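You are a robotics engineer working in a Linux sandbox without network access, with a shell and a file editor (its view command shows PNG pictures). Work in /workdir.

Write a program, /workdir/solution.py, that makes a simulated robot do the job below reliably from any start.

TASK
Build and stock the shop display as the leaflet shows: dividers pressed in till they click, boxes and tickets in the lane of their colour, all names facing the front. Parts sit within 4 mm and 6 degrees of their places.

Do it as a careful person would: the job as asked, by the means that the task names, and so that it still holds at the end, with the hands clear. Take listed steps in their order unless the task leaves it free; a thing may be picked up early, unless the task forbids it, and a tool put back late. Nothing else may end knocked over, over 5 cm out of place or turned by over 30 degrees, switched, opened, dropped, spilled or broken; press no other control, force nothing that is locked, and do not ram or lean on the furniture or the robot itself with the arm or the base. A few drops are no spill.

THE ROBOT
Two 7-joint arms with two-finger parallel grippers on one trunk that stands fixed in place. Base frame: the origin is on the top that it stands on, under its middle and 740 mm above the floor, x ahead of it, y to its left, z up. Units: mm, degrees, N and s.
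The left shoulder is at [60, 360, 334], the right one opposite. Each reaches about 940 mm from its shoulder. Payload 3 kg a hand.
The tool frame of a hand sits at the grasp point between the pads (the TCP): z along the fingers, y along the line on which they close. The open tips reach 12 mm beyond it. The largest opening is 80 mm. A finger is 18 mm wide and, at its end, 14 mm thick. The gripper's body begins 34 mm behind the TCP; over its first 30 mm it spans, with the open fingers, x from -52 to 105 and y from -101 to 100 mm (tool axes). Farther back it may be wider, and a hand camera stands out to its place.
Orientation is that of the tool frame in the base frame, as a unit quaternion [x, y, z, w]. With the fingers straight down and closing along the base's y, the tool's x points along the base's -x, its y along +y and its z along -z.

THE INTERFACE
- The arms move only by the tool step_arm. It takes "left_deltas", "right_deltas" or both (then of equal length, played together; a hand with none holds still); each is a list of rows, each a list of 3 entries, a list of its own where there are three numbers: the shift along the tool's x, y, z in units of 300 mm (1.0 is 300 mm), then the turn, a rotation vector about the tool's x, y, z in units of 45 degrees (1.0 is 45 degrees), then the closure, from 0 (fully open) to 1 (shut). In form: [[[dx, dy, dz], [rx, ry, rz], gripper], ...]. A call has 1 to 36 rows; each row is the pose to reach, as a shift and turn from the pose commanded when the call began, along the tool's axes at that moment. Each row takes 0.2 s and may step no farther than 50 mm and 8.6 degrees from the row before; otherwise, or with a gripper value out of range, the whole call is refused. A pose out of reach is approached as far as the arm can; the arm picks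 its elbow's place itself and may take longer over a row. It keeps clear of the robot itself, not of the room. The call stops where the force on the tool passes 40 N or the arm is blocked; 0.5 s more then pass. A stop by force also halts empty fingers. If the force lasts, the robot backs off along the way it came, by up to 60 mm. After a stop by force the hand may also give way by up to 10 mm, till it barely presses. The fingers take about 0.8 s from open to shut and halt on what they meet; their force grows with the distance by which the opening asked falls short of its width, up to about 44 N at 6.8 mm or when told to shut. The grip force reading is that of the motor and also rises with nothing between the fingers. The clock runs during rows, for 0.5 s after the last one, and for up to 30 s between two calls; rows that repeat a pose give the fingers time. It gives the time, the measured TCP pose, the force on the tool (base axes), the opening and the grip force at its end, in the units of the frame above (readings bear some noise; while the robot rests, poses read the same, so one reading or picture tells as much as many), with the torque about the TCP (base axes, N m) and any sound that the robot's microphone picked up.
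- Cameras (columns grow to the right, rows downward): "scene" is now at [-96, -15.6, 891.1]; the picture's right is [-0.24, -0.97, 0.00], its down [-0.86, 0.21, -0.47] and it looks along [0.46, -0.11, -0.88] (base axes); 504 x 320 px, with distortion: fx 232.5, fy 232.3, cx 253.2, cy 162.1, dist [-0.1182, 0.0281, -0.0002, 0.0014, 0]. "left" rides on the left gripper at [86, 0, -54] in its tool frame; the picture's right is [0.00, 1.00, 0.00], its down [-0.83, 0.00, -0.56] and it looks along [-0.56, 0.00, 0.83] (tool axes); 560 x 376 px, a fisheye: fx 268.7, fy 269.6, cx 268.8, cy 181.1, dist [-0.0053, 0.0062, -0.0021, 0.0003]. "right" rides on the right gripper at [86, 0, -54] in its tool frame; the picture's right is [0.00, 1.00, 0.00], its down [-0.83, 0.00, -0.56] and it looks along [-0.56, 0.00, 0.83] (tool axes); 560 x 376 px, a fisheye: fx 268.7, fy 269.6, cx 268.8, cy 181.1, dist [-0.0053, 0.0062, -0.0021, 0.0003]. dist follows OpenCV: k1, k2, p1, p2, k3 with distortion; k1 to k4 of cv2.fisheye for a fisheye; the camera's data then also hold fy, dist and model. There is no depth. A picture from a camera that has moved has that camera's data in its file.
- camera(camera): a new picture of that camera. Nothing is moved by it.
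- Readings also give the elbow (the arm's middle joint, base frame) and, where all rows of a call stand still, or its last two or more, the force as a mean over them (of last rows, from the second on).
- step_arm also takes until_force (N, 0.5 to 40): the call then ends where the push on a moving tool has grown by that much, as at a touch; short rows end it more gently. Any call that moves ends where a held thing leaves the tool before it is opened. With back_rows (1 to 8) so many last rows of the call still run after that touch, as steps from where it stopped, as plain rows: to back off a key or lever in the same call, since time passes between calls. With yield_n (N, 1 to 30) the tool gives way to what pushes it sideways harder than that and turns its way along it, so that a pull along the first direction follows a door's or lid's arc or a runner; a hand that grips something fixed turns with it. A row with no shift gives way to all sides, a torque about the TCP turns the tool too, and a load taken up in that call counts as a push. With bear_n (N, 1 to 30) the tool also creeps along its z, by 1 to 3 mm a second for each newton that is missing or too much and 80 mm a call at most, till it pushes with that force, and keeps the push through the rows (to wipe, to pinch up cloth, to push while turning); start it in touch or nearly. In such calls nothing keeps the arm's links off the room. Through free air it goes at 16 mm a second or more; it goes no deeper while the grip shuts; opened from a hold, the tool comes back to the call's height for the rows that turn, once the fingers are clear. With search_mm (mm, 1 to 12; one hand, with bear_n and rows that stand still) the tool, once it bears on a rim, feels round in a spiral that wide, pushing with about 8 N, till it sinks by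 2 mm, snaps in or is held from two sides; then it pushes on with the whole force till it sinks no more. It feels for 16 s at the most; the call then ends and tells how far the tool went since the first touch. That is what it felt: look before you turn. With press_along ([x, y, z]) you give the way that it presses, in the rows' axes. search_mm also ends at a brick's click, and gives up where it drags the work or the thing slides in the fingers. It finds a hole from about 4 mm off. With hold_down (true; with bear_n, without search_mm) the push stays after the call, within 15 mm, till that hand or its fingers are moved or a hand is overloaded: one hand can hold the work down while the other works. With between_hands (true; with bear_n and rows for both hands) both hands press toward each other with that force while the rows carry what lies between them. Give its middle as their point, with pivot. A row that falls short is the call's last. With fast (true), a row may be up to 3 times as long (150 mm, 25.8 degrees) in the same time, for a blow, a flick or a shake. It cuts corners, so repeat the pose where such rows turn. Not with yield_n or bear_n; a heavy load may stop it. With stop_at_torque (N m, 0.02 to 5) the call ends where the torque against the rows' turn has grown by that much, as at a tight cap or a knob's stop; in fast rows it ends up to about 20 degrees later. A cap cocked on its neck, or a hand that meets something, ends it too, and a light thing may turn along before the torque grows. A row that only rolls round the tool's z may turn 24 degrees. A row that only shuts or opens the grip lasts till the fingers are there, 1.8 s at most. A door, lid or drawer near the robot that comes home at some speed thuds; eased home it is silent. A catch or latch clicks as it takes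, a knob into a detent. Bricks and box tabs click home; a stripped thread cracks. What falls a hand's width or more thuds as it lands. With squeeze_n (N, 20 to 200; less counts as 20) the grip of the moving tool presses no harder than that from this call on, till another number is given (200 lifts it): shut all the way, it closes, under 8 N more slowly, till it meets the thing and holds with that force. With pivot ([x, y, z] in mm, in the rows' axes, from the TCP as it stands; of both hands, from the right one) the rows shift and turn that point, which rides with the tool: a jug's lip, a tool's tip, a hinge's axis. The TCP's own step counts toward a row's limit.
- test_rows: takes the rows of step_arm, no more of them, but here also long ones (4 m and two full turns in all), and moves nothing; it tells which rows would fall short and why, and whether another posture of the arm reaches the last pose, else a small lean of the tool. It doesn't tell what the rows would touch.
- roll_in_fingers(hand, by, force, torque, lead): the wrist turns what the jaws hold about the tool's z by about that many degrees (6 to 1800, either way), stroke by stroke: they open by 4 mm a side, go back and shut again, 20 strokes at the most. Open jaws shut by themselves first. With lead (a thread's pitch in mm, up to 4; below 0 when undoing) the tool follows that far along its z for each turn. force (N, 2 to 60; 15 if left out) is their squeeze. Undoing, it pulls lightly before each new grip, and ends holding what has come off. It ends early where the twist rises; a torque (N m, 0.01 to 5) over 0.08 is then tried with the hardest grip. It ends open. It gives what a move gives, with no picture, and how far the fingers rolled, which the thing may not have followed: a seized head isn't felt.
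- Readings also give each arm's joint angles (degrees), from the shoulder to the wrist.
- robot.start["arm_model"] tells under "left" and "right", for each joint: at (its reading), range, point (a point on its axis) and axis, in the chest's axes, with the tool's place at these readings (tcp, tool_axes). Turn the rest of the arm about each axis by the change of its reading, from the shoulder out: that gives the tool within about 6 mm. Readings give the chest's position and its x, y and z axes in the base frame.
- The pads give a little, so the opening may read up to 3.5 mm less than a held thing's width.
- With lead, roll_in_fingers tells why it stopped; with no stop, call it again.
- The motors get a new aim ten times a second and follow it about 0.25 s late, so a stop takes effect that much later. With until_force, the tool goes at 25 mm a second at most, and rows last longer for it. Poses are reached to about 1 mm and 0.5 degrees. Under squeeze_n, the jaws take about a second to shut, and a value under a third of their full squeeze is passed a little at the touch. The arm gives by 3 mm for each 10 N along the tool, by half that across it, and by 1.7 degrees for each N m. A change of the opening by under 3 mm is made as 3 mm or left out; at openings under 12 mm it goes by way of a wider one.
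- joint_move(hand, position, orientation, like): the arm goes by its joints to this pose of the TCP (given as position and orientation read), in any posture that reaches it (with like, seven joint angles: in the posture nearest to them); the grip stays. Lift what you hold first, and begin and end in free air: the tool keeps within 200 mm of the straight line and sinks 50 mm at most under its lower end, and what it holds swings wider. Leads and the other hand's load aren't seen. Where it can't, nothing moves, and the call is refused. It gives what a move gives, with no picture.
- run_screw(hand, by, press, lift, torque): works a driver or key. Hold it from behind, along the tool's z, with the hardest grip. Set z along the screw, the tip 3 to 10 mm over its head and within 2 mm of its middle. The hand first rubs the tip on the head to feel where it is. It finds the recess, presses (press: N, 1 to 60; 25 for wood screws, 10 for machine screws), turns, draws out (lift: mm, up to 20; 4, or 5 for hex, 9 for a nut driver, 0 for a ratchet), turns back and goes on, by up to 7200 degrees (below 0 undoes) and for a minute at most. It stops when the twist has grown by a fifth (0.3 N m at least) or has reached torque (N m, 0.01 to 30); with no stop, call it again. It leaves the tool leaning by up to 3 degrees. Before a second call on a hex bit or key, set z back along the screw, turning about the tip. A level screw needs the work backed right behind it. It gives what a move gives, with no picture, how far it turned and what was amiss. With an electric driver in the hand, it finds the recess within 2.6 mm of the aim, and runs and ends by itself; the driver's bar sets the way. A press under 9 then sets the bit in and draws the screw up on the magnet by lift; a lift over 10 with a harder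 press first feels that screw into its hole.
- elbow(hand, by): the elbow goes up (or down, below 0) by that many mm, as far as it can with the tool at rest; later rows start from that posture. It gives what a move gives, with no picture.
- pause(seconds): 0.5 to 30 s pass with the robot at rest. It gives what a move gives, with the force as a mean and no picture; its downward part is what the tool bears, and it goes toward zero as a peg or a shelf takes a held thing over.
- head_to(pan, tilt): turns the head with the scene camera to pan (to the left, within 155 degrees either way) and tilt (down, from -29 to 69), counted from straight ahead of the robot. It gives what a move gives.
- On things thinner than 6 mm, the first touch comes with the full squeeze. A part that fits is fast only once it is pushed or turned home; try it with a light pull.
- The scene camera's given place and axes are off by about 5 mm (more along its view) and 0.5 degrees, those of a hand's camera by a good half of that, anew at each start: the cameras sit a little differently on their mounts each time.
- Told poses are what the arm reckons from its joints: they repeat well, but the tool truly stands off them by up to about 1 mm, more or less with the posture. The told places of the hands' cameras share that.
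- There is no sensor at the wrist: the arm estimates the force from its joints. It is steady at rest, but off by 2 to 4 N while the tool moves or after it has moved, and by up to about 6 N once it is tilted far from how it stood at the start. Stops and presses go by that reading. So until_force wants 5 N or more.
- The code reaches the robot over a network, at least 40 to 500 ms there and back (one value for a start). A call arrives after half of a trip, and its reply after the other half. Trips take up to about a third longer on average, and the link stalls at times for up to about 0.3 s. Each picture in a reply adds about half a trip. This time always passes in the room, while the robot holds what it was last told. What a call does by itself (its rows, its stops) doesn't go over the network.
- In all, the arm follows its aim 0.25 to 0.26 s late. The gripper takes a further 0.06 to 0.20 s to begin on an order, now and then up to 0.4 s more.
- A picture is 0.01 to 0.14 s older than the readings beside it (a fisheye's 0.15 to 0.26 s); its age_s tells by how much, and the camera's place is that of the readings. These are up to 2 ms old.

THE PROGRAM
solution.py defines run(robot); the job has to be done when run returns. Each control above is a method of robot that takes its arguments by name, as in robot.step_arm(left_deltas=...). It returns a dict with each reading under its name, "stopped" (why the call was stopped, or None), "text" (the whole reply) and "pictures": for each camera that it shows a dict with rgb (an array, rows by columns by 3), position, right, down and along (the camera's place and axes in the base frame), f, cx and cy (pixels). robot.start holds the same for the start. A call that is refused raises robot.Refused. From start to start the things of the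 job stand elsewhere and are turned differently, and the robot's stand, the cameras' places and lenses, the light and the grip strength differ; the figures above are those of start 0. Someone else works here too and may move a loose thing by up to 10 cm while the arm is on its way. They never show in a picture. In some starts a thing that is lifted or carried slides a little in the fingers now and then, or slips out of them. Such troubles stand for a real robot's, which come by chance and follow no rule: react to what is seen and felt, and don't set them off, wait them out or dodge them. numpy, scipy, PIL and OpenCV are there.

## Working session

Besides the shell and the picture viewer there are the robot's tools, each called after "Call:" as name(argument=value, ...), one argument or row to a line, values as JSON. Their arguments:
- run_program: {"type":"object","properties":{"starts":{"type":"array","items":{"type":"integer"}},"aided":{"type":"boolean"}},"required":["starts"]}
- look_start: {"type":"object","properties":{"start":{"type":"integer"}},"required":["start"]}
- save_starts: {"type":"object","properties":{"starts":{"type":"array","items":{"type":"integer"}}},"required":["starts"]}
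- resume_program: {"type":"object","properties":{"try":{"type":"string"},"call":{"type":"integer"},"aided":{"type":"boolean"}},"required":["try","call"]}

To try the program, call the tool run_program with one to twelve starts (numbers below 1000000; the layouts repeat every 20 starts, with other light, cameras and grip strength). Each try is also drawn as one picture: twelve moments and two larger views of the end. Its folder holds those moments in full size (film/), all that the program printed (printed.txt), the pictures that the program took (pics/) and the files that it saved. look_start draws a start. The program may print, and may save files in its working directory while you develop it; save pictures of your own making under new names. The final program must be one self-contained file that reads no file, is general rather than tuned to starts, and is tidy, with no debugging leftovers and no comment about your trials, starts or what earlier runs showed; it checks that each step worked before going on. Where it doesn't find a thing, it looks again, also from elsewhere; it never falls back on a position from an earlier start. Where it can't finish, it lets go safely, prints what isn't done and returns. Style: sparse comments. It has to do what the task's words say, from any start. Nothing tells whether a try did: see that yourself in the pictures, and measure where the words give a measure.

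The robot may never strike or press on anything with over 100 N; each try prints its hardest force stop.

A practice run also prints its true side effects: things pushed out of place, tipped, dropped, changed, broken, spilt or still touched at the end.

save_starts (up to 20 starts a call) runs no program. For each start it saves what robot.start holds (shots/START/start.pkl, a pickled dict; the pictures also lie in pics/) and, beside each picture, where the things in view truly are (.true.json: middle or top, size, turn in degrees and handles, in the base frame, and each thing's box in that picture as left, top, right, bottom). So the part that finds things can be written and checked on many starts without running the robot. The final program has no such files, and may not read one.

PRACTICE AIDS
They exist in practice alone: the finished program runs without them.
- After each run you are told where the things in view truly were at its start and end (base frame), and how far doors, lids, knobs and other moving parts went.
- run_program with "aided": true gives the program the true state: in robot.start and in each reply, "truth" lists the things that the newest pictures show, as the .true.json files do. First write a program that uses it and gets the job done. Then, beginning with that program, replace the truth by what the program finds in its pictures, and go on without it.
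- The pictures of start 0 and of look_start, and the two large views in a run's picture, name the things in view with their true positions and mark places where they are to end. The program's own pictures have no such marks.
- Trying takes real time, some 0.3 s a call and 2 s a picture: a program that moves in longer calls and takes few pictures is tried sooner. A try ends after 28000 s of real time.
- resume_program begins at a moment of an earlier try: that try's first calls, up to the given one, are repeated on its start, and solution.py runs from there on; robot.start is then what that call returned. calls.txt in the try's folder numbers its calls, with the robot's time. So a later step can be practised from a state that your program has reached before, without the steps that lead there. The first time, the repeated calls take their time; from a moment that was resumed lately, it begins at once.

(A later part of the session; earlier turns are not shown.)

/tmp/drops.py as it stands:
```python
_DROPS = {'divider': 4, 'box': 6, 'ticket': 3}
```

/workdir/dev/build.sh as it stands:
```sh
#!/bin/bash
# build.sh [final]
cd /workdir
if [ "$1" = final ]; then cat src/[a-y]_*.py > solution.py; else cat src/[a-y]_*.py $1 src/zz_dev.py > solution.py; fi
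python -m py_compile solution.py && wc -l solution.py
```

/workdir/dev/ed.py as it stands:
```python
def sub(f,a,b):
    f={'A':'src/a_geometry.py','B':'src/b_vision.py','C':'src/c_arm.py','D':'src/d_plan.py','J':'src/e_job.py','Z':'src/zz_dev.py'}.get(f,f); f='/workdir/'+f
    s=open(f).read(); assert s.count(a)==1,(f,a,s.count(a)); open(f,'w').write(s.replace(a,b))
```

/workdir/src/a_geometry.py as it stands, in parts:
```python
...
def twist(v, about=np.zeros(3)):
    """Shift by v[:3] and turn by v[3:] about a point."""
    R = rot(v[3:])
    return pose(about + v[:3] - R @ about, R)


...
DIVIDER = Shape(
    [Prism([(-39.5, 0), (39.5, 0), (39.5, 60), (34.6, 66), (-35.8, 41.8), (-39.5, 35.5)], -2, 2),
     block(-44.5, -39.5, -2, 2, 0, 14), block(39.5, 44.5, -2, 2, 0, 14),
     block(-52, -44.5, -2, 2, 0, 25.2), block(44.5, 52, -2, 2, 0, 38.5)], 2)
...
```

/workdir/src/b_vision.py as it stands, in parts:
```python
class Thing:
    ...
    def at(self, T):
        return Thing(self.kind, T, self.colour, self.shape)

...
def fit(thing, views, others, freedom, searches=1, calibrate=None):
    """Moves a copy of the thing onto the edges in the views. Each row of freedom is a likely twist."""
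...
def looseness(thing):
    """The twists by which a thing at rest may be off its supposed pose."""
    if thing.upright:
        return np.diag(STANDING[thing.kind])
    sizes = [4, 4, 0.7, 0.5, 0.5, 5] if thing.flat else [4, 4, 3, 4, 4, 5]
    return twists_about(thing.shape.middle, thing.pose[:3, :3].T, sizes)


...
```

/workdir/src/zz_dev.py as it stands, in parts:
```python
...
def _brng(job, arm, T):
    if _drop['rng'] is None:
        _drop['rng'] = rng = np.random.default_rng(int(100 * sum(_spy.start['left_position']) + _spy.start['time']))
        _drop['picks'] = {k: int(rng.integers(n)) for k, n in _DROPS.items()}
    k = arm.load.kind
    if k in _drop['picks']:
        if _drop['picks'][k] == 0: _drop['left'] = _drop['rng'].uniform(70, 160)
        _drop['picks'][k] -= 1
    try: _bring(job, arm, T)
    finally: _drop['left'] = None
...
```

```bash
cd /workdir && python - <<'EOF'
import sys; sys.path.insert(0,'/workdir/dev')
from ed import sub
sub('B', """    if kind == 'divider' and not guess.upright and 0.35 < max(t.quality for t in fits) < 0.7:
        # Upside down, its sloping top can pass for its foot.
        fits += [fit(guess.at(T @ twist(np.r_[0, 0, 0, slope * Y], DIVIDER.middle)), views, others, looseness(guess), 3)
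                 for T in ways for slope in (19, -19)]
""", "")
EOF
cat /tmp/x_deep.py; ls -la /tmp/x_deep.py; ls -d runs/03[12]*; for r in runs/031* runs/032*; do echo $r; grep "STOP\|TROUBLE\|grasp" $r/notes.txt | cut -c1-150 | head -12; done; cat dev/slides.py
```

```text
GRIPS['box'] = grips(X, 26, [(0, 0, 44)], TILTS[:3])
-rw-r--r-- 1 agent agent 53 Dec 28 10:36 /tmp/x_deep.py
runs/031_start65
runs/032_start23
runs/032_start48
runs/032_start65
runs/031_start65
[3] TROUBLE the left arm fell short
[26] grasp orange box right 26 25.4 [-0.7 -0.2  0.1] <err [-0.1 -0.1  1. ] yaw 0 tilt 0>
runs/032_start23
runs/032_start48
[55] STOP stopped in row 4 (right hand): the held thing left the tool; the commanded pose is now the measured one
[134] STOP stopped in row 7 (right hand): the held thing left the tool; the commanded pose is now the measured one
runs/032_start65
[73] STOP stopped in row 5 (right hand): the held thing left the tool; the commanded pose is now the measured one
[89] STOP stopped in row 4 (right hand): the held thing left the tool; the commanded pose is now the measured one
import glob,re,numpy as np
for f in sorted(glob.glob('/workdir/runs/0[123]*/notes.txt')):
    n=0;ev=[];first=False;kind="?"
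    for l in open(f):
        w=l.split()
        if len(w)>1 and w[1]=='grasp': n+=1; first=True; kind=[k for k in ('box','ticket','divider','rail','panel') if k in l][0]
        m=re.search(r'held .*<err \[(.*?)\] yaw (\S+) tilt (\d+)',l)
        if m and first:
            first=False; e=np.array(m[1].split(),float)
            if abs(e[2])>2.5 or np.abs(e[:2]).max()>3: ev.append(f'{n}:{kind}:slide{e.round().astype(int).tolist()}t{m[3]}')
        if 'STOP' in l and 'left the tool' in l: ev.append(f'{n}:{kind}:OUT')
    if n>3: print(f.split('/')[-2],n,' '.join(ev))
```

```bash
cd /workdir && cat /tmp/x_exp.py; python dev/slides.py | tail -28; head -c 1500 runs/032_start65/notes.txt; echo; head -c 2000 runs/032_start48/notes.txt
```

```text
def run(robot):
    job = Job(robot); arm = job.right
    for a in job.arms:
        a.move(at_height(a.aim, 320))
    job.left.swing(job.left.home); arm.swing(arm.aloft(55))
    def boxes():
        return [t for t in robot.camera(camera='scene')['truth'] if 'box' in t['name']]
    for n in range(22):
        ts = [t for t in boxes() if t['tilt'] < 3 and t['centre'][2] < 47 and t['centre'][0] > 340]
        t = min(ts, key=lambda t: t['centre'][1]); c = np.array(t['centre'])
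        yaw = (t['yaw'] + 90 + 90) % 180 
        tool = pose(c + (0, 0, 8), hand_turn(yaw)); arm.asked = 44
        arm.move(at_height(arm.aim, 160), at_height(tool, 160), tool); arm.grip(0, squeeze_n=20)
        try:
            arm.move(shifted(tool, 22 * Z), step=10); arm.move(shifted(tool, 130 * Z), shifted(tool, (0, 100, 130)), shifted(tool, 130 * Z), shifted(tool, 50 * Z))
            r = robot.camera(camera='right')['truth']
            u = min(r, key=lambda u: np.linalg.norm(np.array(u['centre']) - c - 50 * Z))
            print(n, (np.array(u['centre']) - c - 50 * Z).round().astype(int).tolist(), u['tilt'], end='; ')
            arm.move(shifted(tool, -3 * Z), until_force=7, touching=True)
        except Trouble as e:
            print(n, 'OUT', (arm.tool[:3, 3] - tool[:3, 3]).round(), end='; ')
        arm.grip(44); arm.move(at_height(arm.aim, 160), at_height(arm.aloft(30), 320), touching=True)
030_start60 21 
030_start61 16 7:rail:slide[-1, 2, -4]t2 15:ticket:slide[0, 0, 4]t8
030_start63 18 
030_start64 25 25:ticket:slide[-5, 0, 0]t11
030_start65 26 2:divider:slide[0, 0, 4]t0 4:divider:slide[-1, 0, 3]t0 8:box:OUT 9:box:OUT 16:panel:OUT 19:ticket:OUT 26:ticket:slide[1, 0, 3]t70
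030_start66 18 
030_start68 19 
030_start69 18 
033_start71 18 
033_start76 23 6:rail:slide[-7, 3, 2]t1 15:box:OUT 21:ticket:OUT
033_start80 56 2:divider:slide[-3, 0, 18]t4 2:divider:OUT 14:divider:slide[3, 0, 1]t0 21:divider:OUT 22:rail:slide[0, 2, 6]t4 31:box:OUT 47:panel:slide[0, -10, 2]t0 49:panel:slide[0, -4, 2]t0 52:ticket:OUT 55:ticket:slide[0, 0, -32]t90
033_start81 19 
033_start82 17 8:box:OUT 9:box:slide[0, -1, 21]t1 17:ticket:slide[1, 0, 4]t1
033_start83 18 15:ticket:OUT
033_start84 19 
033_start87 33 15:panel:slide[0, 3, 0]t1 18:panel:slide[0, -13, 0]t0 21:ticket:slide[13, 0, -8]t54 33:ticket:slide[3, 0, -15]t121
034_start100 23 9:box:OUT 13:box:slide[0, 0, 16]t0
034_start101 22 6:rail:slide[0, 4, 0]t0 10:box:OUT 19:ticket:slide[-5, -1, -3]t11 22:ticket:slide[2, 0, 3]t0
034_start102 19 
034_start103 18 
034_start107 19 7:rail:slide[0, 2, 10]t3
034_start116 17 
035_start121 24 
035_start124 4 
035_start126 25 9:box:OUT
035_start128 4 
035_start130 23 
035_start135 13 
[73] STOP stopped in row 5 (right hand): the held thing left the tool; the commanded pose is now the measured one
[89] STOP stopped in row 4 (right hand): the held thing left the tool; the commanded pose is now the measured one

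[55] STOP stopped in row 4 (right hand): the held thing left the tool; the commanded pose is now the measured one
[134] STOP stopped in row 7 (right hand): the held thing left the tool; the commanded pose is now the measured one
[190] WIDE [122.0, -496.0, 623.9] [-91.6, 33.7, 126.6, 139.9, -29.4, 65.1, -21.3]
[199] WIDE [127.2, -499.9, 620.9] [-90.0, 34.6, 125.4, 139.6, -30.6, 65.7, -20.3]
```

```bash
cd /workdir && echo "_DROPS = {'box': 6, 'ticket': 3}" > /tmp/drops.py && sed -i "s/uniform(70, 160)/uniform(50, 260)/" src/zz_dev.py && dev/build.sh /tmp/drops.py && python -m pyflakes solution.py 2>/dev/null | head
```

```text
1950 solution.py
```

Call:
run_program(
  starts=[141,146,149,152,153,157,158,159],
  aided=true,
)

```text
start 141: the program ran to its end; ended at 1611 s after 827 calls; force stops 0; side effects: none; picture: runs/036_start141/film.png
truly, at the start (base frame, mm): front rail middle [324.0, -368.0, 26.0], turned 103.0 degrees; back panel middle [410.0, -260.0, 85.0], turned -90.0 degrees; teal floss box middle [288.0, 350.0, 45.0], turned -84.0 degrees; teal floss box middle [388.0, 180.0, 45.0], turned -100.0 degrees; teal price ticket middle [203.0, 270.0, 28.0], turned -90.0 degrees; orange plaster box middle [288.0, 265.0, 45.0], turned -20.0 degrees; orange plaster box middle [388.0, 350.0, 45.0], turned -90.0 degrees; orange price ticket middle [203.0, 190.0, 28.0], turned -90.0 degrees; purple cotton bud box middle [288.0, 180.0, 45.0], turned -98.0 degrees; purple cotton bud box middle [388.0, 265.0, 45.0], turned -76.0 degrees; purple price ticket middle [203.0, 350.0, 28.0], turned -90.0 degrees; lane divider middle [233.0, -175.0, 42.0], turned -90.0 degrees; lane divider middle [233.0, -231.0, 42.0], turned -90.0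 degrees; lane divider middle [233.0, -287.0, 42.0], turned -90.0 degrees; lane divider middle [233.0, -343.0, 42.0], turned -90.0 degrees; display leaflet middle [570.0, 303.0, 133.0], turned -91.0 degrees
truly, at the end (base frame, mm): front rail middle [258.0, 10.0, 35.0], turned -90.0 degrees; back panel middle [345.0, 10.0, 94.0], turned -90.0 degrees; teal floss box middle [324.0, 64.0, 90.0], turned -90.0 degrees; teal floss box middle [280.0, 65.0, 66.0], turned -90.0 degrees; teal price ticket middle [257.0, 64.0, 41.0], turned -90.0 degrees; orange plaster box middle [281.0, 10.0, 66.0], turned -90.0 degrees; orange plaster box middle [323.0, 8.0, 90.0], turned -90.0 degrees; orange price ticket middle [258.0, 10.0, 41.0], turned -90.0 degrees; purple cotton bud box middle [279.0, -44.0, 66.0], turned -90.0 degrees; purple cotton bud box middle [323.0, -44.0, 90.0], turned -90.0 degrees; purple price ticket middle [257.0, -44.0, 41.0], turned -90.0 degrees; lane divider middle [303.0, 91.0, 51.0], turned -90.0 degrees; lane divider middle [303.0, 37.0, 51.0], turned -90.0 degrees; lane divider middle [303.0, -17.0, 51.0], turned -90.0 degrees; lane divider middle [303.0, -71.0, 51.0], turned -90.0 degrees
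Trouble with the teal box: the held thing left the tool.
Trouble with the panel: stopped in row 3 (right hand): the held thing left the tool.
Trouble with the orange ticket: stopped in row 5 (right hand): the held thing left the tool.
Trouble with the teal ticket: no hand can get at it.
Trouble with the purple ticket: no hand can get at it.
Trouble with the teal ticket: the held thing left the tool.
Trouble with the purple ticket: no hand can get at it.
The display is built and stocked.

start 146: the program ran to its end; ended at 1220 s after 655 calls; force stops 0; side effects: none; picture: runs/036_start146/film.png
truly, at the start (base frame, mm): front rail middle [390.0, -360.0, 26.0], turned -90.0 degrees; back panel middle [460.0, -360.0, 85.0], turned -90.0 degrees; teal floss box middle [338.0, 250.0, 45.0], turned -84.0 degrees; teal floss box middle [438.0, 80.0, 45.0], turned -100.0 degrees; teal price ticket middle [253.0, 170.0, 28.0], turned -90.0 degrees; orange plaster box middle [348.0, 154.0, 45.0], turned -66.0 degrees; orange plaster box middle [457.0, 241.0, 45.0], turned -95.0 degrees; orange price ticket middle [253.0, 90.0, 28.0], turned -90.0 degrees; purple cotton bud box middle [338.0, 80.0, 45.0], turned -98.0 degrees; purple cotton bud box middle [438.0, 165.0, 45.0], turned -76.0 degrees; purple price ticket middle [253.0, 250.0, 28.0], turned -90.0 degrees; lane divider middle [283.0, -275.0, 42.0], turned -90.0 degrees; lane divider middle [283.0, -331.0, 42.0], turned -90.0 degrees; lane divider middle [283.0, -387.0, 42.0], turned -90.0 degrees; lane divider middle [283.0, -443.0, 42.0], turned -90.0 degrees; display leaflet middle [608.0, 233.0, 133.0], turned -90.0 degrees
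truly, at the end (base frame, mm): front rail middle [308.0, -90.0, 35.0], turned -90.0 degrees; back panel middle [395.0, -90.0, 94.0], turned -90.0 degrees; teal floss box middle [374.0, -36.0, 90.0], turned -90.0 degrees; teal floss box middle [330.0, -35.0, 66.0], turned -90.0 degrees; teal price ticket middle [308.0, -36.0, 41.0], turned -90.0 degrees; orange plaster box middle [330.0, -89.0, 66.0], turned -91.0 degrees; orange plaster box middle [373.0, -90.0, 90.0], turned -91.0 degrees; orange price ticket middle [307.0, -90.0, 41.0], turned -90.0 degrees; purple cotton bud box middle [330.0, -143.0, 66.0], turned -90.0 degrees; purple cotton bud box middle [373.0, -143.0, 90.0], turned -91.0 degrees; purple price ticket middle [307.0, -144.0, 41.0], turned -90.0 degrees; lane divider middle [353.0, -9.0, 51.0], turned -90.0 degrees; lane divider middle [353.0, -63.0, 51.0], turned -90.0 degrees; lane divider middle [353.0, -117.0, 51.0], turned -90.0 degrees; lane divider middle [353.0, -171.0, 51.0], turned -90.0 degrees; display base middle [353.0, -90.0, 34.0], turned -90.0 degrees
Trouble with the teal box: the held thing left the tool.
Trouble with the orange ticket: the held thing left the tool.
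The display is built and stocked.

start 149: the program ran to its end; ended at 742 s after 409 calls; force stops 0; side effects: none; picture: runs/036_start149/film.png
truly, at the start (base frame, mm): front rail middle [390.0, -260.0, 26.0], turned -90.0 degrees; back panel middle [460.0, -260.0, 85.0], turned -90.0 degrees; teal floss box middle [338.0, 350.0, 45.0], turned -84.0 degrees; teal floss box middle [438.0, 180.0, 45.0], turned -100.0 degrees; teal price ticket middle [253.0, 270.0, 28.0], turned -90.0 degrees; orange plaster box middle [337.0, 253.0, 45.0], turned -41.0 degrees; orange plaster box middle [438.0, 350.0, 45.0], turned -90.0 degrees; orange price ticket middle [253.0, 190.0, 28.0], turned -90.0 degrees; purple cotton bud box middle [338.0, 180.0, 45.0], turned -98.0 degrees; purple cotton bud box middle [438.0, 265.0, 45.0], turned -76.0 degrees; purple price ticket middle [253.0, 350.0, 28.0], turned -90.0 degrees; lane divider middle [283.0, -175.0, 42.0], turned -90.0 degrees; lane divider middle [283.0, -231.0, 42.0], turned -90.0 degrees; lane divider middle [283.0, -287.0, 42.0], turned -90.0 degrees; lane divider middle [283.0, -343.0, 42.0], turned -90.0 degrees; display leaflet middle [613.0, 334.0, 133.0], turned -89.0 degrees
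truly, at the end (base frame, mm): front rail middle [390.0, -260.0, 26.0], turned -90.0 degrees; back panel middle [459.0, -260.0, 85.0], turned -90.0 degrees; teal floss box middle [338.0, 350.0, 45.0], turned -84.0 degrees; teal floss box middle [438.0, 180.0, 45.0], turned -100.0 degrees; teal price ticket middle [253.0, 270.0, 28.0], turned -90.0 degrees; orange plaster box middle [337.0, 253.0, 45.0], turned -41.0 degrees; orange plaster box middle [438.0, 350.0, 45.0], turned -90.0 degrees; orange price ticket middle [253.0, 190.0, 28.0], turned -90.0 degrees; purple cotton bud box middle [338.0, 180.0, 45.0], turned -98.0 degrees; purple cotton bud box middle [438.0, 265.0, 45.0], turned -76.0 degrees; purple price ticket middle [253.0, 350.0, 28.0], turned -90.0 degrees; lane divider middle [353.0, 37.0, 51.0], turned -90.0 degrees; lane divider middle [353.0, -17.0, 51.0], turned -90.0 degrees; lane divider middle [300.0, -239.0, 26.0], turned -90.0 degrees; lane divider middle [353.0, 91.0, 51.0], turned -90.0 degrees
Trouble with the divider: stopped in row 3 (right hand): the held thing left the tool.
Trouble with the divider: stopped in row 6 (right hand): the held thing left the tool.
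Trouble with the divider: no hand can get at it.
Trouble with the divider: no hand can get at it.
Trouble with the divider: no hand can get at it.
Stopped: too many attempts with the divider failed. Not done: divider, rail, purple box, orange box, teal box, purple box, orange box, teal box, panel, orange ticket, teal ticket, purple ticket.

start 152: the program ran to its end; ended at 2570 s after 1174 calls; force stops 0; side effects: none; picture: runs/036_start152/film.png
truly, at the start (base frame, mm): front rail middle [390.0, -260.0, 26.0], turned -90.0 degrees; back panel middle [460.0, -260.0, 85.0], turned -90.0 degrees; teal floss box middle [338.0, 350.0, 45.0], turned -84.0 degrees; teal floss box middle [419.0, 198.0, 45.0], turned 77.0 degrees; teal price ticket middle [253.0, 270.0, 28.0], turned -90.0 degrees; orange plaster box middle [338.0, 265.0, 45.0], turned -20.0 degrees; orange plaster box middle [438.0, 350.0, 45.0], turned -90.0 degrees; orange price ticket middle [253.0, 190.0, 28.0], turned -90.0 degrees; purple cotton bud box middle [338.0, 180.0, 45.0], turned -98.0 degrees; purple cotton bud box middle [438.0, 265.0, 45.0], turned -76.0 degrees; purple price ticket middle [253.0, 350.0, 28.0], turned -90.0 degrees; lane divider middle [283.0, -175.0, 42.0], turned -90.0 degrees; lane divider middle [283.0, -231.0, 42.0], turned -90.0 degrees; lane divider middle [283.0, -287.0, 42.0], turned -90.0 degrees; lane divider middle [283.0, -343.0, 42.0], turned -90.0 degrees; display leaflet middle [622.0, 356.0, 133.0], turned -90.0 degrees
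truly, at the end (base frame, mm): front rail middle [308.0, 10.0, 35.0], turned -90.0 degrees; back panel middle [395.0, 10.0, 94.0], turned -90.0 degrees; teal floss box middle [372.0, 64.0, 90.0], turned -90.0 degrees; teal floss box middle [331.0, 64.0, 66.0], turned -91.0 degrees; teal price ticket middle [255.0, 238.0, 29.0], turned 1.0 degrees; orange plaster box middle [330.0, 12.0, 66.0], turned -91.0 degrees; orange plaster box middle [373.0, 11.0, 90.0], turned -91.0 degrees; orange price ticket middle [308.0, 10.0, 41.0], turned -90.0 degrees; purple cotton bud box middle [330.0, -45.0, 66.0], turned -91.0 degrees; purple cotton bud box middle [373.0, -44.0, 90.0], turned -91.0 degrees; purple price ticket middle [307.0, -45.0, 41.0], turned -90.0 degrees; lane divider middle [353.0, 91.0, 51.0], turned -90.0 degrees; lane divider middle [353.0, 37.0, 51.0], turned -90.0 degrees; lane divider middle [353.0, -17.0, 51.0], turned -90.0 degrees; lane divider middle [353.0, -71.0, 51.0], turned -90.0 degrees
Trouble with the teal box: the held thing left the tool.
Trouble with the teal ticket: the held thing left the tool.
Trouble with the purple ticket: the purple ticket does not go in.
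Trouble with the teal ticket: the teal ticket is not where it was.
Stopped: too many attempts with the teal ticket failed. Not done: teal ticket.

start 153: the program ran to its end; ended at 1421 s after 712 calls; force stops 0; side effects: none; picture: runs/036_start153/film.png
truly, at the start (base frame, mm): front rail middle [390.0, -360.0, 26.0], turned -90.0 degrees; back panel middle [460.0, -360.0, 85.0], turned -90.0 degrees; teal floss box middle [338.0, 250.0, 45.0], turned -84.0 degrees; teal floss box middle [438.0, 80.0, 45.0], turned -100.0 degrees; teal price ticket middle [253.0, 170.0, 28.0], turned -90.0 degrees; orange plaster box middle [338.0, 165.0, 45.0], turned -20.0 degrees; orange plaster box middle [438.0, 250.0, 45.0], turned -90.0 degrees; orange price ticket middle [253.0, 90.0, 28.0], turned -90.0 degrees; purple cotton bud box middle [338.0, 80.0, 45.0], turned -98.0 degrees; purple cotton bud box middle [426.0, 184.0, 45.0], turned -100.0 degrees; purple price ticket middle [253.0, 250.0, 28.0], turned -90.0 degrees; lane divider middle [283.0, -275.0, 42.0], turned -90.0 degrees; lane divider middle [283.0, -331.0, 42.0], turned -90.0 degrees; lane divider middle [283.0, -387.0, 42.0], turned -90.0 degrees; lane divider middle [283.0, -443.0, 42.0], turned -90.0 degrees; display leaflet middle [617.0, 176.0, 133.0], turned -92.0 degrees
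truly, at the end (base frame, mm): front rail middle [308.0, -90.0, 35.0], turned -90.0 degrees; back panel middle [395.0, -90.0, 94.0], turned -90.0 degrees; teal floss box middle [374.0, -36.0, 90.0], turned -90.0 degrees; teal floss box middle [331.0, -36.0, 66.0], turned -90.0 degrees; teal price ticket middle [307.0, -36.0, 41.0], turned -90.0 degrees; orange plaster box middle [330.0, -91.0, 66.0], turned -90.0 degrees; orange plaster box middle [374.0, -90.0, 90.0], turned -90.0 degrees; orange price ticket middle [285.0, -1.0, 20.0], turned -110.0 degrees; purple cotton bud box middle [331.0, -144.0, 66.0], turned -90.0 degrees; purple cotton bud box middle [373.0, -144.0, 90.0], turned -90.0 degrees; purple price ticket middle [308.0, -144.0, 41.0], turned -90.0 degrees; lane divider middle [353.0, -9.0, 51.0], turned -89.0 degrees; lane divider middle [353.0, -63.0, 51.0], turned -90.0 degrees; lane divider middle [353.0, -117.0, 51.0], turned -90.0 degrees; lane divider middle [353.0, -171.0, 51.0], turned -90.0 degrees; display base middle [353.0, -90.0, 34.0], turned -90.0 degrees
Trouble with the teal box: the held thing left the tool.
Trouble with the orange ticket: the held thing left the tool.
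Trouble with the orange ticket: no hand can get at it.
Trouble with the orange ticket: no hand can get at it.
Trouble with the orange ticket: no hand can get at it.
Stopped: too many attempts with the orange ticket failed. Not done: orange ticket.

start 157: the program ran to its end; ended at 1026 s after 612 calls; force stops 0; side effects: none; picture: runs/036_start157/film.png
truly, at the start (base frame, mm): front rail middle [364.0, -274.0, 26.0], turned -89.0 degrees; back panel middle [460.0, -260.0, 85.0], turned -90.0 degrees; teal floss box middle [338.0, 350.0, 45.0], turned -84.0 degrees; teal floss box middle [438.0, 180.0, 45.0], turned -100.0 degrees; teal price ticket middle [253.0, 270.0, 28.0], turned -90.0 degrees; orange plaster box middle [338.0, 265.0, 45.0], turned -20.0 degrees; orange plaster box middle [438.0, 350.0, 45.0], turned -90.0 degrees; orange price ticket middle [253.0, 190.0, 28.0], turned -90.0 degrees; purple cotton bud box middle [338.0, 180.0, 45.0], turned -98.0 degrees; purple cotton bud box middle [438.0, 265.0, 45.0], turned -76.0 degrees; purple price ticket middle [253.0, 350.0, 28.0], turned -90.0 degrees; lane divider middle [283.0, -175.0, 42.0], turned -90.0 degrees; lane divider middle [283.0, -231.0, 42.0], turned -90.0 degrees; lane divider middle [283.0, -287.0, 42.0], turned -90.0 degrees; lane divider middle [283.0, -343.0, 42.0], turned -90.0 degrees; display leaflet middle [606.0, 358.0, 133.0], turned -90.0 degrees
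truly, at the end (base frame, mm): front rail middle [308.0, 9.0, 35.0], turned -90.0 degrees; back panel middle [395.0, 11.0, 94.0], turned -90.0 degrees; teal floss box middle [374.0, 64.0, 90.0], turned -90.0 degrees; teal floss box middle [331.0, 63.0, 66.0], turned -89.0 degrees; teal price ticket middle [307.0, 63.0, 41.0], turned -90.0 degrees; orange plaster box middle [331.0, 9.0, 66.0], turned -90.0 degrees; orange plaster box middle [374.0, 9.0, 90.0], turned -90.0 degrees; orange price ticket middle [308.0, 9.0, 41.0], turned -90.0 degrees; purple cotton bud box middle [374.0, -45.0, 90.0], turned -90.0 degrees; purple cotton bud box middle [331.0, -45.0, 66.0], turned -90.0 degrees; purple price ticket middle [308.0, -45.0, 41.0], turned -90.0 degrees; lane divider middle [353.0, 91.0, 51.0], turned -89.0 degrees; lane divider middle [353.0, 37.0, 51.0], turned -89.0 degrees; lane divider middle [354.0, -17.0, 51.0], turned -89.0 degrees; lane divider middle [354.0, -71.0, 51.0], turned -89.0 degrees
Trouble with the purple box: the held thing left the tool.
Trouble with the teal ticket: the held thing left the tool.
The display is built and stocked.

start 158: the program ran to its end; ended at 1495 s after 796 calls; force stops 0; side effects: none; picture: runs/036_start158/film.png
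truly, at the start (base frame, mm): front rail middle [379.0, -312.0, 26.0], turned 84.0 degrees; back panel middle [410.0, -310.0, 85.0], turned -90.0 degrees; teal floss box middle [288.0, 300.0, 45.0], turned -84.0 degrees; teal floss box middle [388.0, 130.0, 45.0], turned -100.0 degrees; teal price ticket middle [203.0, 220.0, 28.0], turned -90.0 degrees; orange plaster box middle [288.0, 215.0, 45.0], turned -20.0 degrees; orange plaster box middle [406.0, 292.0, 45.0], turned 141.0 degrees; orange price ticket middle [203.0, 140.0, 28.0], turned -90.0 degrees; purple cotton bud box middle [288.0, 130.0, 45.0], turned -98.0 degrees; purple cotton bud box middle [388.0, 215.0, 45.0], turned -76.0 degrees; purple price ticket middle [203.0, 300.0, 28.0], turned -90.0 degrees; lane divider middle [233.0, -225.0, 42.0], turned -90.0 degrees; lane divider middle [233.0, -281.0, 42.0], turned -90.0 degrees; lane divider middle [233.0, -337.0, 42.0], turned -90.0 degrees; lane divider middle [233.0, -393.0, 42.0], turned -90.0 degrees; display leaflet middle [564.0, 228.0, 133.0], turned -92.0 degrees
truly, at the end (base frame, mm): front rail middle [257.0, -40.0, 35.0], turned -90.0 degrees; back panel middle [346.0, -39.0, 94.0], turned -90.0 degrees; teal floss box middle [324.0, 13.0, 90.0], turned -90.0 degrees; teal floss box middle [281.0, 14.0, 66.0], turned -90.0 degrees; teal price ticket middle [257.0, 14.0, 41.0], turned -90.0 degrees; orange plaster box middle [280.0, -39.0, 66.0], turned -90.0 degrees; orange plaster box middle [325.0, -38.0, 90.0], turned -90.0 degrees; orange price ticket middle [257.0, -41.0, 41.0], turned -90.0 degrees; purple cotton bud box middle [281.0, -94.0, 66.0], turned -90.0 degrees; purple cotton bud box middle [324.0, -94.0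, 90.0], turned -90.0 degrees; purple price ticket middle [257.0, -94.0, 41.0], turned -90.0 degrees; lane divider middle [303.0, 41.0, 51.0], turned -90.0 degrees; lane divider middle [303.0, -13.0, 51.0], turned -90.0 degrees; lane divider middle [303.0, -67.0, 51.0], turned -90.0 degrees; lane divider middle [303.0, -121.0, 51.0], turned -90.0 degrees
Trouble with the teal box: the held thing left the tool.
Trouble with the orange ticket: the held thing left the tool.
Trouble with the orange ticket: the orange ticket is the other way round.
The display is built and stocked.

start 159: the program ran to its end; ended at 1617 s after 806 calls; force stops 1, the hardest at 40 N; side effects: none; picture: runs/036_start159/film.png
truly, at the start (base frame, mm): front rail middle [340.0, -360.0, 26.0], turned -90.0 degrees; back panel middle [410.0, -360.0, 85.0], turned -90.0 degrees; teal floss box middle [300.0, 269.0, 45.0], turned 174.0 degrees; teal floss box middle [408.0, 60.0, 45.0], turned 95.0 degrees; teal price ticket middle [203.0, 170.0, 28.0], turned -90.0 degrees; orange plaster box middle [288.0, 165.0, 45.0], turned -20.0 degrees; orange plaster box middle [388.0, 250.0, 45.0], turned -90.0 degrees; orange price ticket middle [203.0, 90.0, 28.0], turned -90.0 degrees; purple cotton bud box middle [288.0, 80.0, 45.0], turned -98.0 degrees; purple cotton bud box middle [388.0, 165.0, 45.0], turned -76.0 degrees; purple price ticket middle [203.0, 250.0, 28.0], turned -90.0 degrees; lane divider middle [233.0, -275.0, 42.0], turned -90.0 degrees; lane divider middle [233.0, -331.0, 42.0], turned -90.0 degrees; lane divider middle [233.0, -387.0, 42.0], turned -90.0 degrees; lane divider middle [233.0, -443.0, 42.0], turned -90.0 degrees; display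 leaflet middle [565.0, 196.0, 133.0], turned -89.0 degrees
truly, at the end (base frame, mm): front rail middle [257.0, -90.0, 35.0], turned -90.0 degrees; back panel middle [345.0, -90.0, 94.0], turned -90.0 degrees; teal floss box middle [280.0, -36.0, 66.0], turned -90.0 degrees; teal floss box middle [324.0, -35.0, 90.0], turned -90.0 degrees; teal price ticket middle [257.0, -36.0, 41.0], turned -90.0 degrees; orange plaster box middle [280.0, -90.0, 66.0], turned -90.0 degrees; orange plaster box middle [323.0, -89.0, 90.0], turned -90.0 degrees; orange price ticket middle [256.0, -90.0, 41.0], turned -90.0 degrees; purple cotton bud box middle [280.0, -143.0, 66.0], turned -90.0 degrees; purple cotton bud box middle [323.0, -144.0, 90.0], turned -90.0 degrees; purple price ticket middle [256.0, -144.0, 41.0], turned -90.0 degrees; lane divider middle [303.0, -9.0, 51.0], turned -90.0 degrees; lane divider middle [303.0, -63.0, 51.0], turned -90.0 degrees; lane divider middle [303.0, -117.0, 51.0], turned -90.0 degrees; lane divider middle [303.0, -171.0, 51.0], turned -90.0 degrees; display base middle [303.0, -90.0, 34.0], turned -90.0 degrees
Trouble with the orange box: the held thing left the tool.
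Trouble with the teal box: stopped in row 4 (left hand): the held thing left the tool.
Trouble with the teal box: the teal box is not where it was.
Trouble with the orange ticket: stopped in row 10 (right hand): the held thing left the tool.
The display is built and stocked.
```

```bash
cd /workdir; awk '/STOP/{f=1} f' runs/036_start149/notes.txt | grep "TROUBLE\|plan\|STEP\|DROPP\|stock\|drag\|STOP\|front" | cut -c1-330 | head -22; echo;  awk '/DROPPED teal ticket/{f=1} f' runs/036_start152/notes.txt | grep "TROUBLE\|plan\|DROPP\|stock\|drag\|STOP\|lower" | cut -c1-210 | head -70
```

```text
[69] STOP stopped in row 3 (right hand): the held thing left the tool; the commanded pose is now the measured one
[69] TROUBLE stopped in row 3 (right hand): the held thing left the tool
[80] stock [('divider', array([ 282., -343.,   43.]), 0, 0.79, 0.92), ('divider', array([ 281., -231.,   42.]), 0, 0.76, 0.69), ('divider', array([ 282., -287.,   43.]), 0, 0.69, 0.98), ('rail', array([ 389., -260.,   26.]), 0, 0.73, 0.49), ('divider', array([ 292., -175.,   42.]), 0, 0.8, 0.9)]
[80] STEP ('divider', 'divider', (0, 27.0, 9)) 1
[92] front divider 0.8998099721798296 0.9040014281831126 0.828591552238415 [-0.3   0.07 -0.35] <err [-1.1 -0.2  0.3] yaw -0 tilt 0>
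[97] plan [('divider', 'right', [24.0, 0.0, 53.0], 4, [352.0, 38.0, 17.0])] 9
[116] STEP ('divider', 'divider', (0, -27.0, 9)) 1
[118] plan [('divider', 'right', [24.0, 0.0, 53.0], 4, [352.0, -16.0, 17.0])] 1
[133] STEP ('divider', 'divider', (0, -81.0, 9)) 1
[135] plan [('divider', 'right', [24.0, 0.0, 53.0], 4, [352.0, -70.0, 17.0])] 1
[144] STOP stopped in row 6 (right hand): the held thing left the tool; the commanded pose is now the measured one
[144] TROUBLE stopped in row 6 (right hand): the held thing left the tool
[155] stock [('panel', array([ 460., -261.,   83.]), 0, 0.7, 0.37), ('divider', array([ 282., -343.,   43.]), 0, 0.79, 0.92), ('rail', array([ 389., -260.,   26.]), 0, 0.73, 0.49), ('divider', array([ 302., -235.,   29.]), -2, 0.95, 0.6)]
[155] STEP ('divider', 'divider', (0, 81.0, 9)) 2
[170] front divider 0.5956544044160919 0.6134659355574708 0.8346667195698112 [0.12 0.45 0.14] <err [-1.   1.2  0.1] yaw -1 tilt 56>
[172] plan [('divider', 'right', [24.0, 0.0, 53.0], 4, [352.0, 92.0, 17.0])] 1
[187] STEP ('divider', 'divider', (0, -81.0, 9)) 2
[188] plan [('divider', 'right', [-3.0, -29.0, 53.0], 0, [272.0, -262.0, 10.0])] 1
[194] drag divider [-30.   0.   0.] [ 298.9 -235.1   42.2] [1.5 1.3 1.5] <err [-0.8  1.   3.4] yaw 88 tilt 89>
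[196] dragged [ 269.3 -235.2   94.5] <err [-30.8   2.  -16. ] yaw 178 tilt 65>
[208] stock [('rail', array([ 389., -260.,   26.]), 0, 0.73, 0.49), ('divider', array([ 302., -237.,   27.]), 1, 0.81, 0.76)]
[208] STEP ('divider', 'divider', (0, -81.0, 9)) 3

[462] DROPPED teal ticket [256.9 272.5 156.9]
[462] TROUBLE the held thing left the tool
[481] stock [('purple ticket', array([253., 351.,  28.]), 0, 0.71, 0.86)]
[493] plan [('purple ticket', 'right', [0.0, 0.0, 34.0], 40, [252.0, 270.0, 9.0])] 20
[507] lower ticket True 18.5 [ 2.3 -2.6  0.3] 
[511] lower ticket True 18.7 [ 1.  -3.   1.6] 
[515] lower ticket True 18.5 [-0.2 -2.4  0.9] 
[519] lower ticket True 18.5 [ 1.5 -0.4  0.6] 
[523] lower ticket True 18.4 [ 1.2 -1.8  0.2] 
[524] TROUBLE the purple ticket does not go in
[532] lower ticket True 11.7 [-0.2 -1.9 -0.9] 
[533] lower ticket True 11.7 [ 0.2 -2.8  0.1] 
[537] lower ticket True 11.6 [ 0.  -1.9  0.6] 
[538] lower ticket True 11.6 [-0.2 -1.6  0.5] 
[542] lower ticket True 11.9 [-0.6 -0.9  2.3] 
[543] lower ticket True 11.9 [-0.3 -1.5  2.3] 
[547] lower ticket True 11.5 [-0.8 -2.3  0.2] 
[548] lower ticket True 11.5 [-0.6 -2.2 -0.4] 
[552] lower ticket True 11.6 [-1.1 -1.8  2. ] 
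[553] lower ticket True 11.7 [-1.  -2.4  1.6] 
[588] stock [('teal ticket', array([253., 242.,  45.]), 162, 0.6, 0.29), ('purple ticket', array([318., 341.,  10.]), 3, 0.98, 0.74)]
[609] plan [('teal ticket', 'right', [3.0, -35.0, 34.0], 0, [320.0, 259.0, 37.0])] 26
[625] TROUBLE the teal ticket is not where it was
[644] stock [('purple ticket', array([318., 341.,  10.]), 3, 0.98, 0.74)]
[663] plan [('purple ticket', 'right', [-12.0, 0.0, 11.0], 40, [383.0, 187.0, 255.0]), ('purple ticket', 'left', [-5.0, 0.0, 44.0], 40, [306.0, -44.0, 30.0])] 12
[691] lower ticket False -0.2 [ 0.6 -0.3  0.8] 
[713] stock [('teal ticket', array([253., 239.,  28.]), 72, 0.77, 0.49)]
[733] plan [('teal ticket', 'right', [-0.0, -32.0, 19.0], 0, [176.0, 192.0, 29.0])] 15
[739] drag teal ticket [-76.6  -64.28   0.  ] [254.  237.2  61.4] [ 0.  -1.3  0.1] <err [ 0.2 -0.2 -0.3] yaw -34 tilt 90>
[741] dragged [177.6 172.   68.8] <err [-76.4 -64.5 -18.5] yaw 179 tilt 90>
[758] stock [('teal ticket', array([254., 238.,  29.]), -10, 0.75, 0.15)]
[774] plan [('teal ticket', 'right', [0.0, -32.0, 19.0], 0, [347.0, 291.0, 29.0])] 15
[780] drag teal ticket [93.97 34.2   0.  ] [253.8 237.1  61.5] [-0.2 -1.8  0.4] <err [-0.2 -0.5 -0.4] yaw 81 tilt 90>
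[782] dragged [257.1 237.9 121.5] <err [ 92.8  32.7 -18.5] yaw 176 tilt 90>
[796] stock [('teal ticket', array([253., 238.,  28.]), -41, 0.71, 0.46)]
[814] plan [('teal ticket', 'right', [-0.0, -32.0, 19.0], 0, [347.0, 292.0, 29.0])] 14
[820] drag teal ticket [93.97 34.2   0.  ] [255.  237.1  61.4] [ 0.8 -0.3 -0.7] <err [ 0.2 -0.9 -0.6] yaw -23 tilt 90>
[822] dragged [257.  237.8 122. ] <err [ 94.2  33.3 -18.5] yaw 180 tilt 90>
[839] stock [('teal ticket', array([252., 238.,  28.]), 103, 0.71, 0.46)]
[859] plan [('teal ticket', 'right', [-0.0, -32.0, 19.0], 0, [347.0, 291.0, 29.0])] 15
[865] drag teal ticket [93.97 34.2   0.  ] [254.5 237.1  61.5] [-0.2 -1.9  0.9] <err [ 0.  -0.7 -0.3] yaw 82 tilt 90>
[867] dragged [328.9 265.1  81.4] <err [ 93.   33.5 -18.5] yaw 4 tilt 90>
[884] stock [('teal ticket', array([253., 237.,  28.]), 7, 0.75, 0.35)]
[900] plan [('teal ticket', 'right', [0.0, -32.0, 19.0], 0, [318.0, 258.0, 29.0])] 16
[906] drag teal ticket [65.  0.  0.] [255.4 237.9  61.4] [-0.4  0.7  0.8] <err [-0.5 -0.1 -0.4] yaw 24 tilt 90>
[908] dragged [256.2 238.1 121. ] <err [ 65.5  -0.1 -18.5] yaw 5 tilt 90>
[922] stock [('teal ticket', array([254., 240.,  28.]), -72, 0.77, 0.52)]
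[940] plan [('teal ticket', 'right', [0.0, -32.0, 19.0], 0, [318.0, 258.0, 29.0])] 16
[946] drag teal ticket [65.  0.  0.] [254.3 238.2  61.6] [-0.3 -0.6  0.5] <err [ 0.2 -0.2 -0.2] yaw 52 tilt 90>
[948] dragged [259.1 238.5 121.1] <err [ 65.2  -0.2 -18.5] yaw 5 tilt 90>
[962] stock [('teal ticket', array([254., 240.,  28.]), -58, 0.8, 0.51)]
[978] plan [('teal ticket', 'right', [0.0, -32.0, 19.0], 0, [353.0, 257.0, 29.0])] 14
[984] drag teal ticket [100.   0.   0.] [255.4 238.1  61.4] [-0.1 -1.   1.3] <err [-0.4 -0.  -0.6] yaw -47 tilt 90>
[986] dragged [257.4 238.  121.7] <err [100.6  -0.  -18.5] yaw 1 tilt 90>
[1000] stock [('teal ticket', array([254., 238.,  29.]), 93, 0.78, 0.39)]
[1020] plan [('teal ticket', 'right', [0.0, -32.0, 19.0], 0, [353.0, 257.0, 29.0])] 15
[1026] drag teal ticket [100.   0.   0.] [255.1 237.8  61.4] [ 0.  -0.7  0.5] <err [ 0.3 -0.2 -0.5] yaw -23 tilt 90>
[1028] dragged [343.5 238.5  81.3] <err [100.3  -0.2 -18.5] yaw 4 tilt 90>
[1042] stock [('teal ticket', array([253., 238.,  28.]), -77, 0.75, 0.36)]
[1058] plan [('teal ticket', 'right', [-0.0, -32.0, 19.0], 0, [347.0, 292.0, 29.0])] 15
[1064] drag teal ticket [93.97 34.2   0.  ] [254.4 237.9  61.3] [-0.2 -0.9 -0.6] <err [-0.3 -0.2  0. ] yaw 163 tilt 90>
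[1066] dragged [257.7 238.8 121.7] <err [ 92.6  34.  -18.5] yaw -176 tilt 90>
[1080] stock [('teal ticket', array([253., 237.,  28.]), -19, 0.76, 0.35)]
[1098] plan [('teal ticket', 'right', [0.0, -32.0, 19.0], 0, [176.0, 193.0, 29.0])] 15
[1104] drag teal ticket [-76.6  -64.28   0.  ] [255.2 238.2  61.3] [-2.1 -0.7  1.4] <err [-0.6  0.  -0.3] yaw 79 tilt 90>
[1106] dragged [185.3 179.4  72.7] <err [-76.2 -64.3 -18.5] yaw 5 tilt 90>
[1123] stock [('teal ticket', array([255., 239.,  29.]), 106, 0.75, 0.11)]
[1145] plan [('teal ticket', 'right', [0.0, -32.0, 19.0], 0, [347.0, 292.0, 28.0])] 16
[1151] drag teal ticket [93.97 34.2   0.  ] [254.8 238.   61.4] [ 0.1 -2.3  0. ] <err [ 0.1 -0.7 -0.7] yaw -173 tilt 90>
[1153] dragged [260.1 239.4 121.7] <err [ 93.   33.5 -18.5] yaw 2 tilt 90>
```

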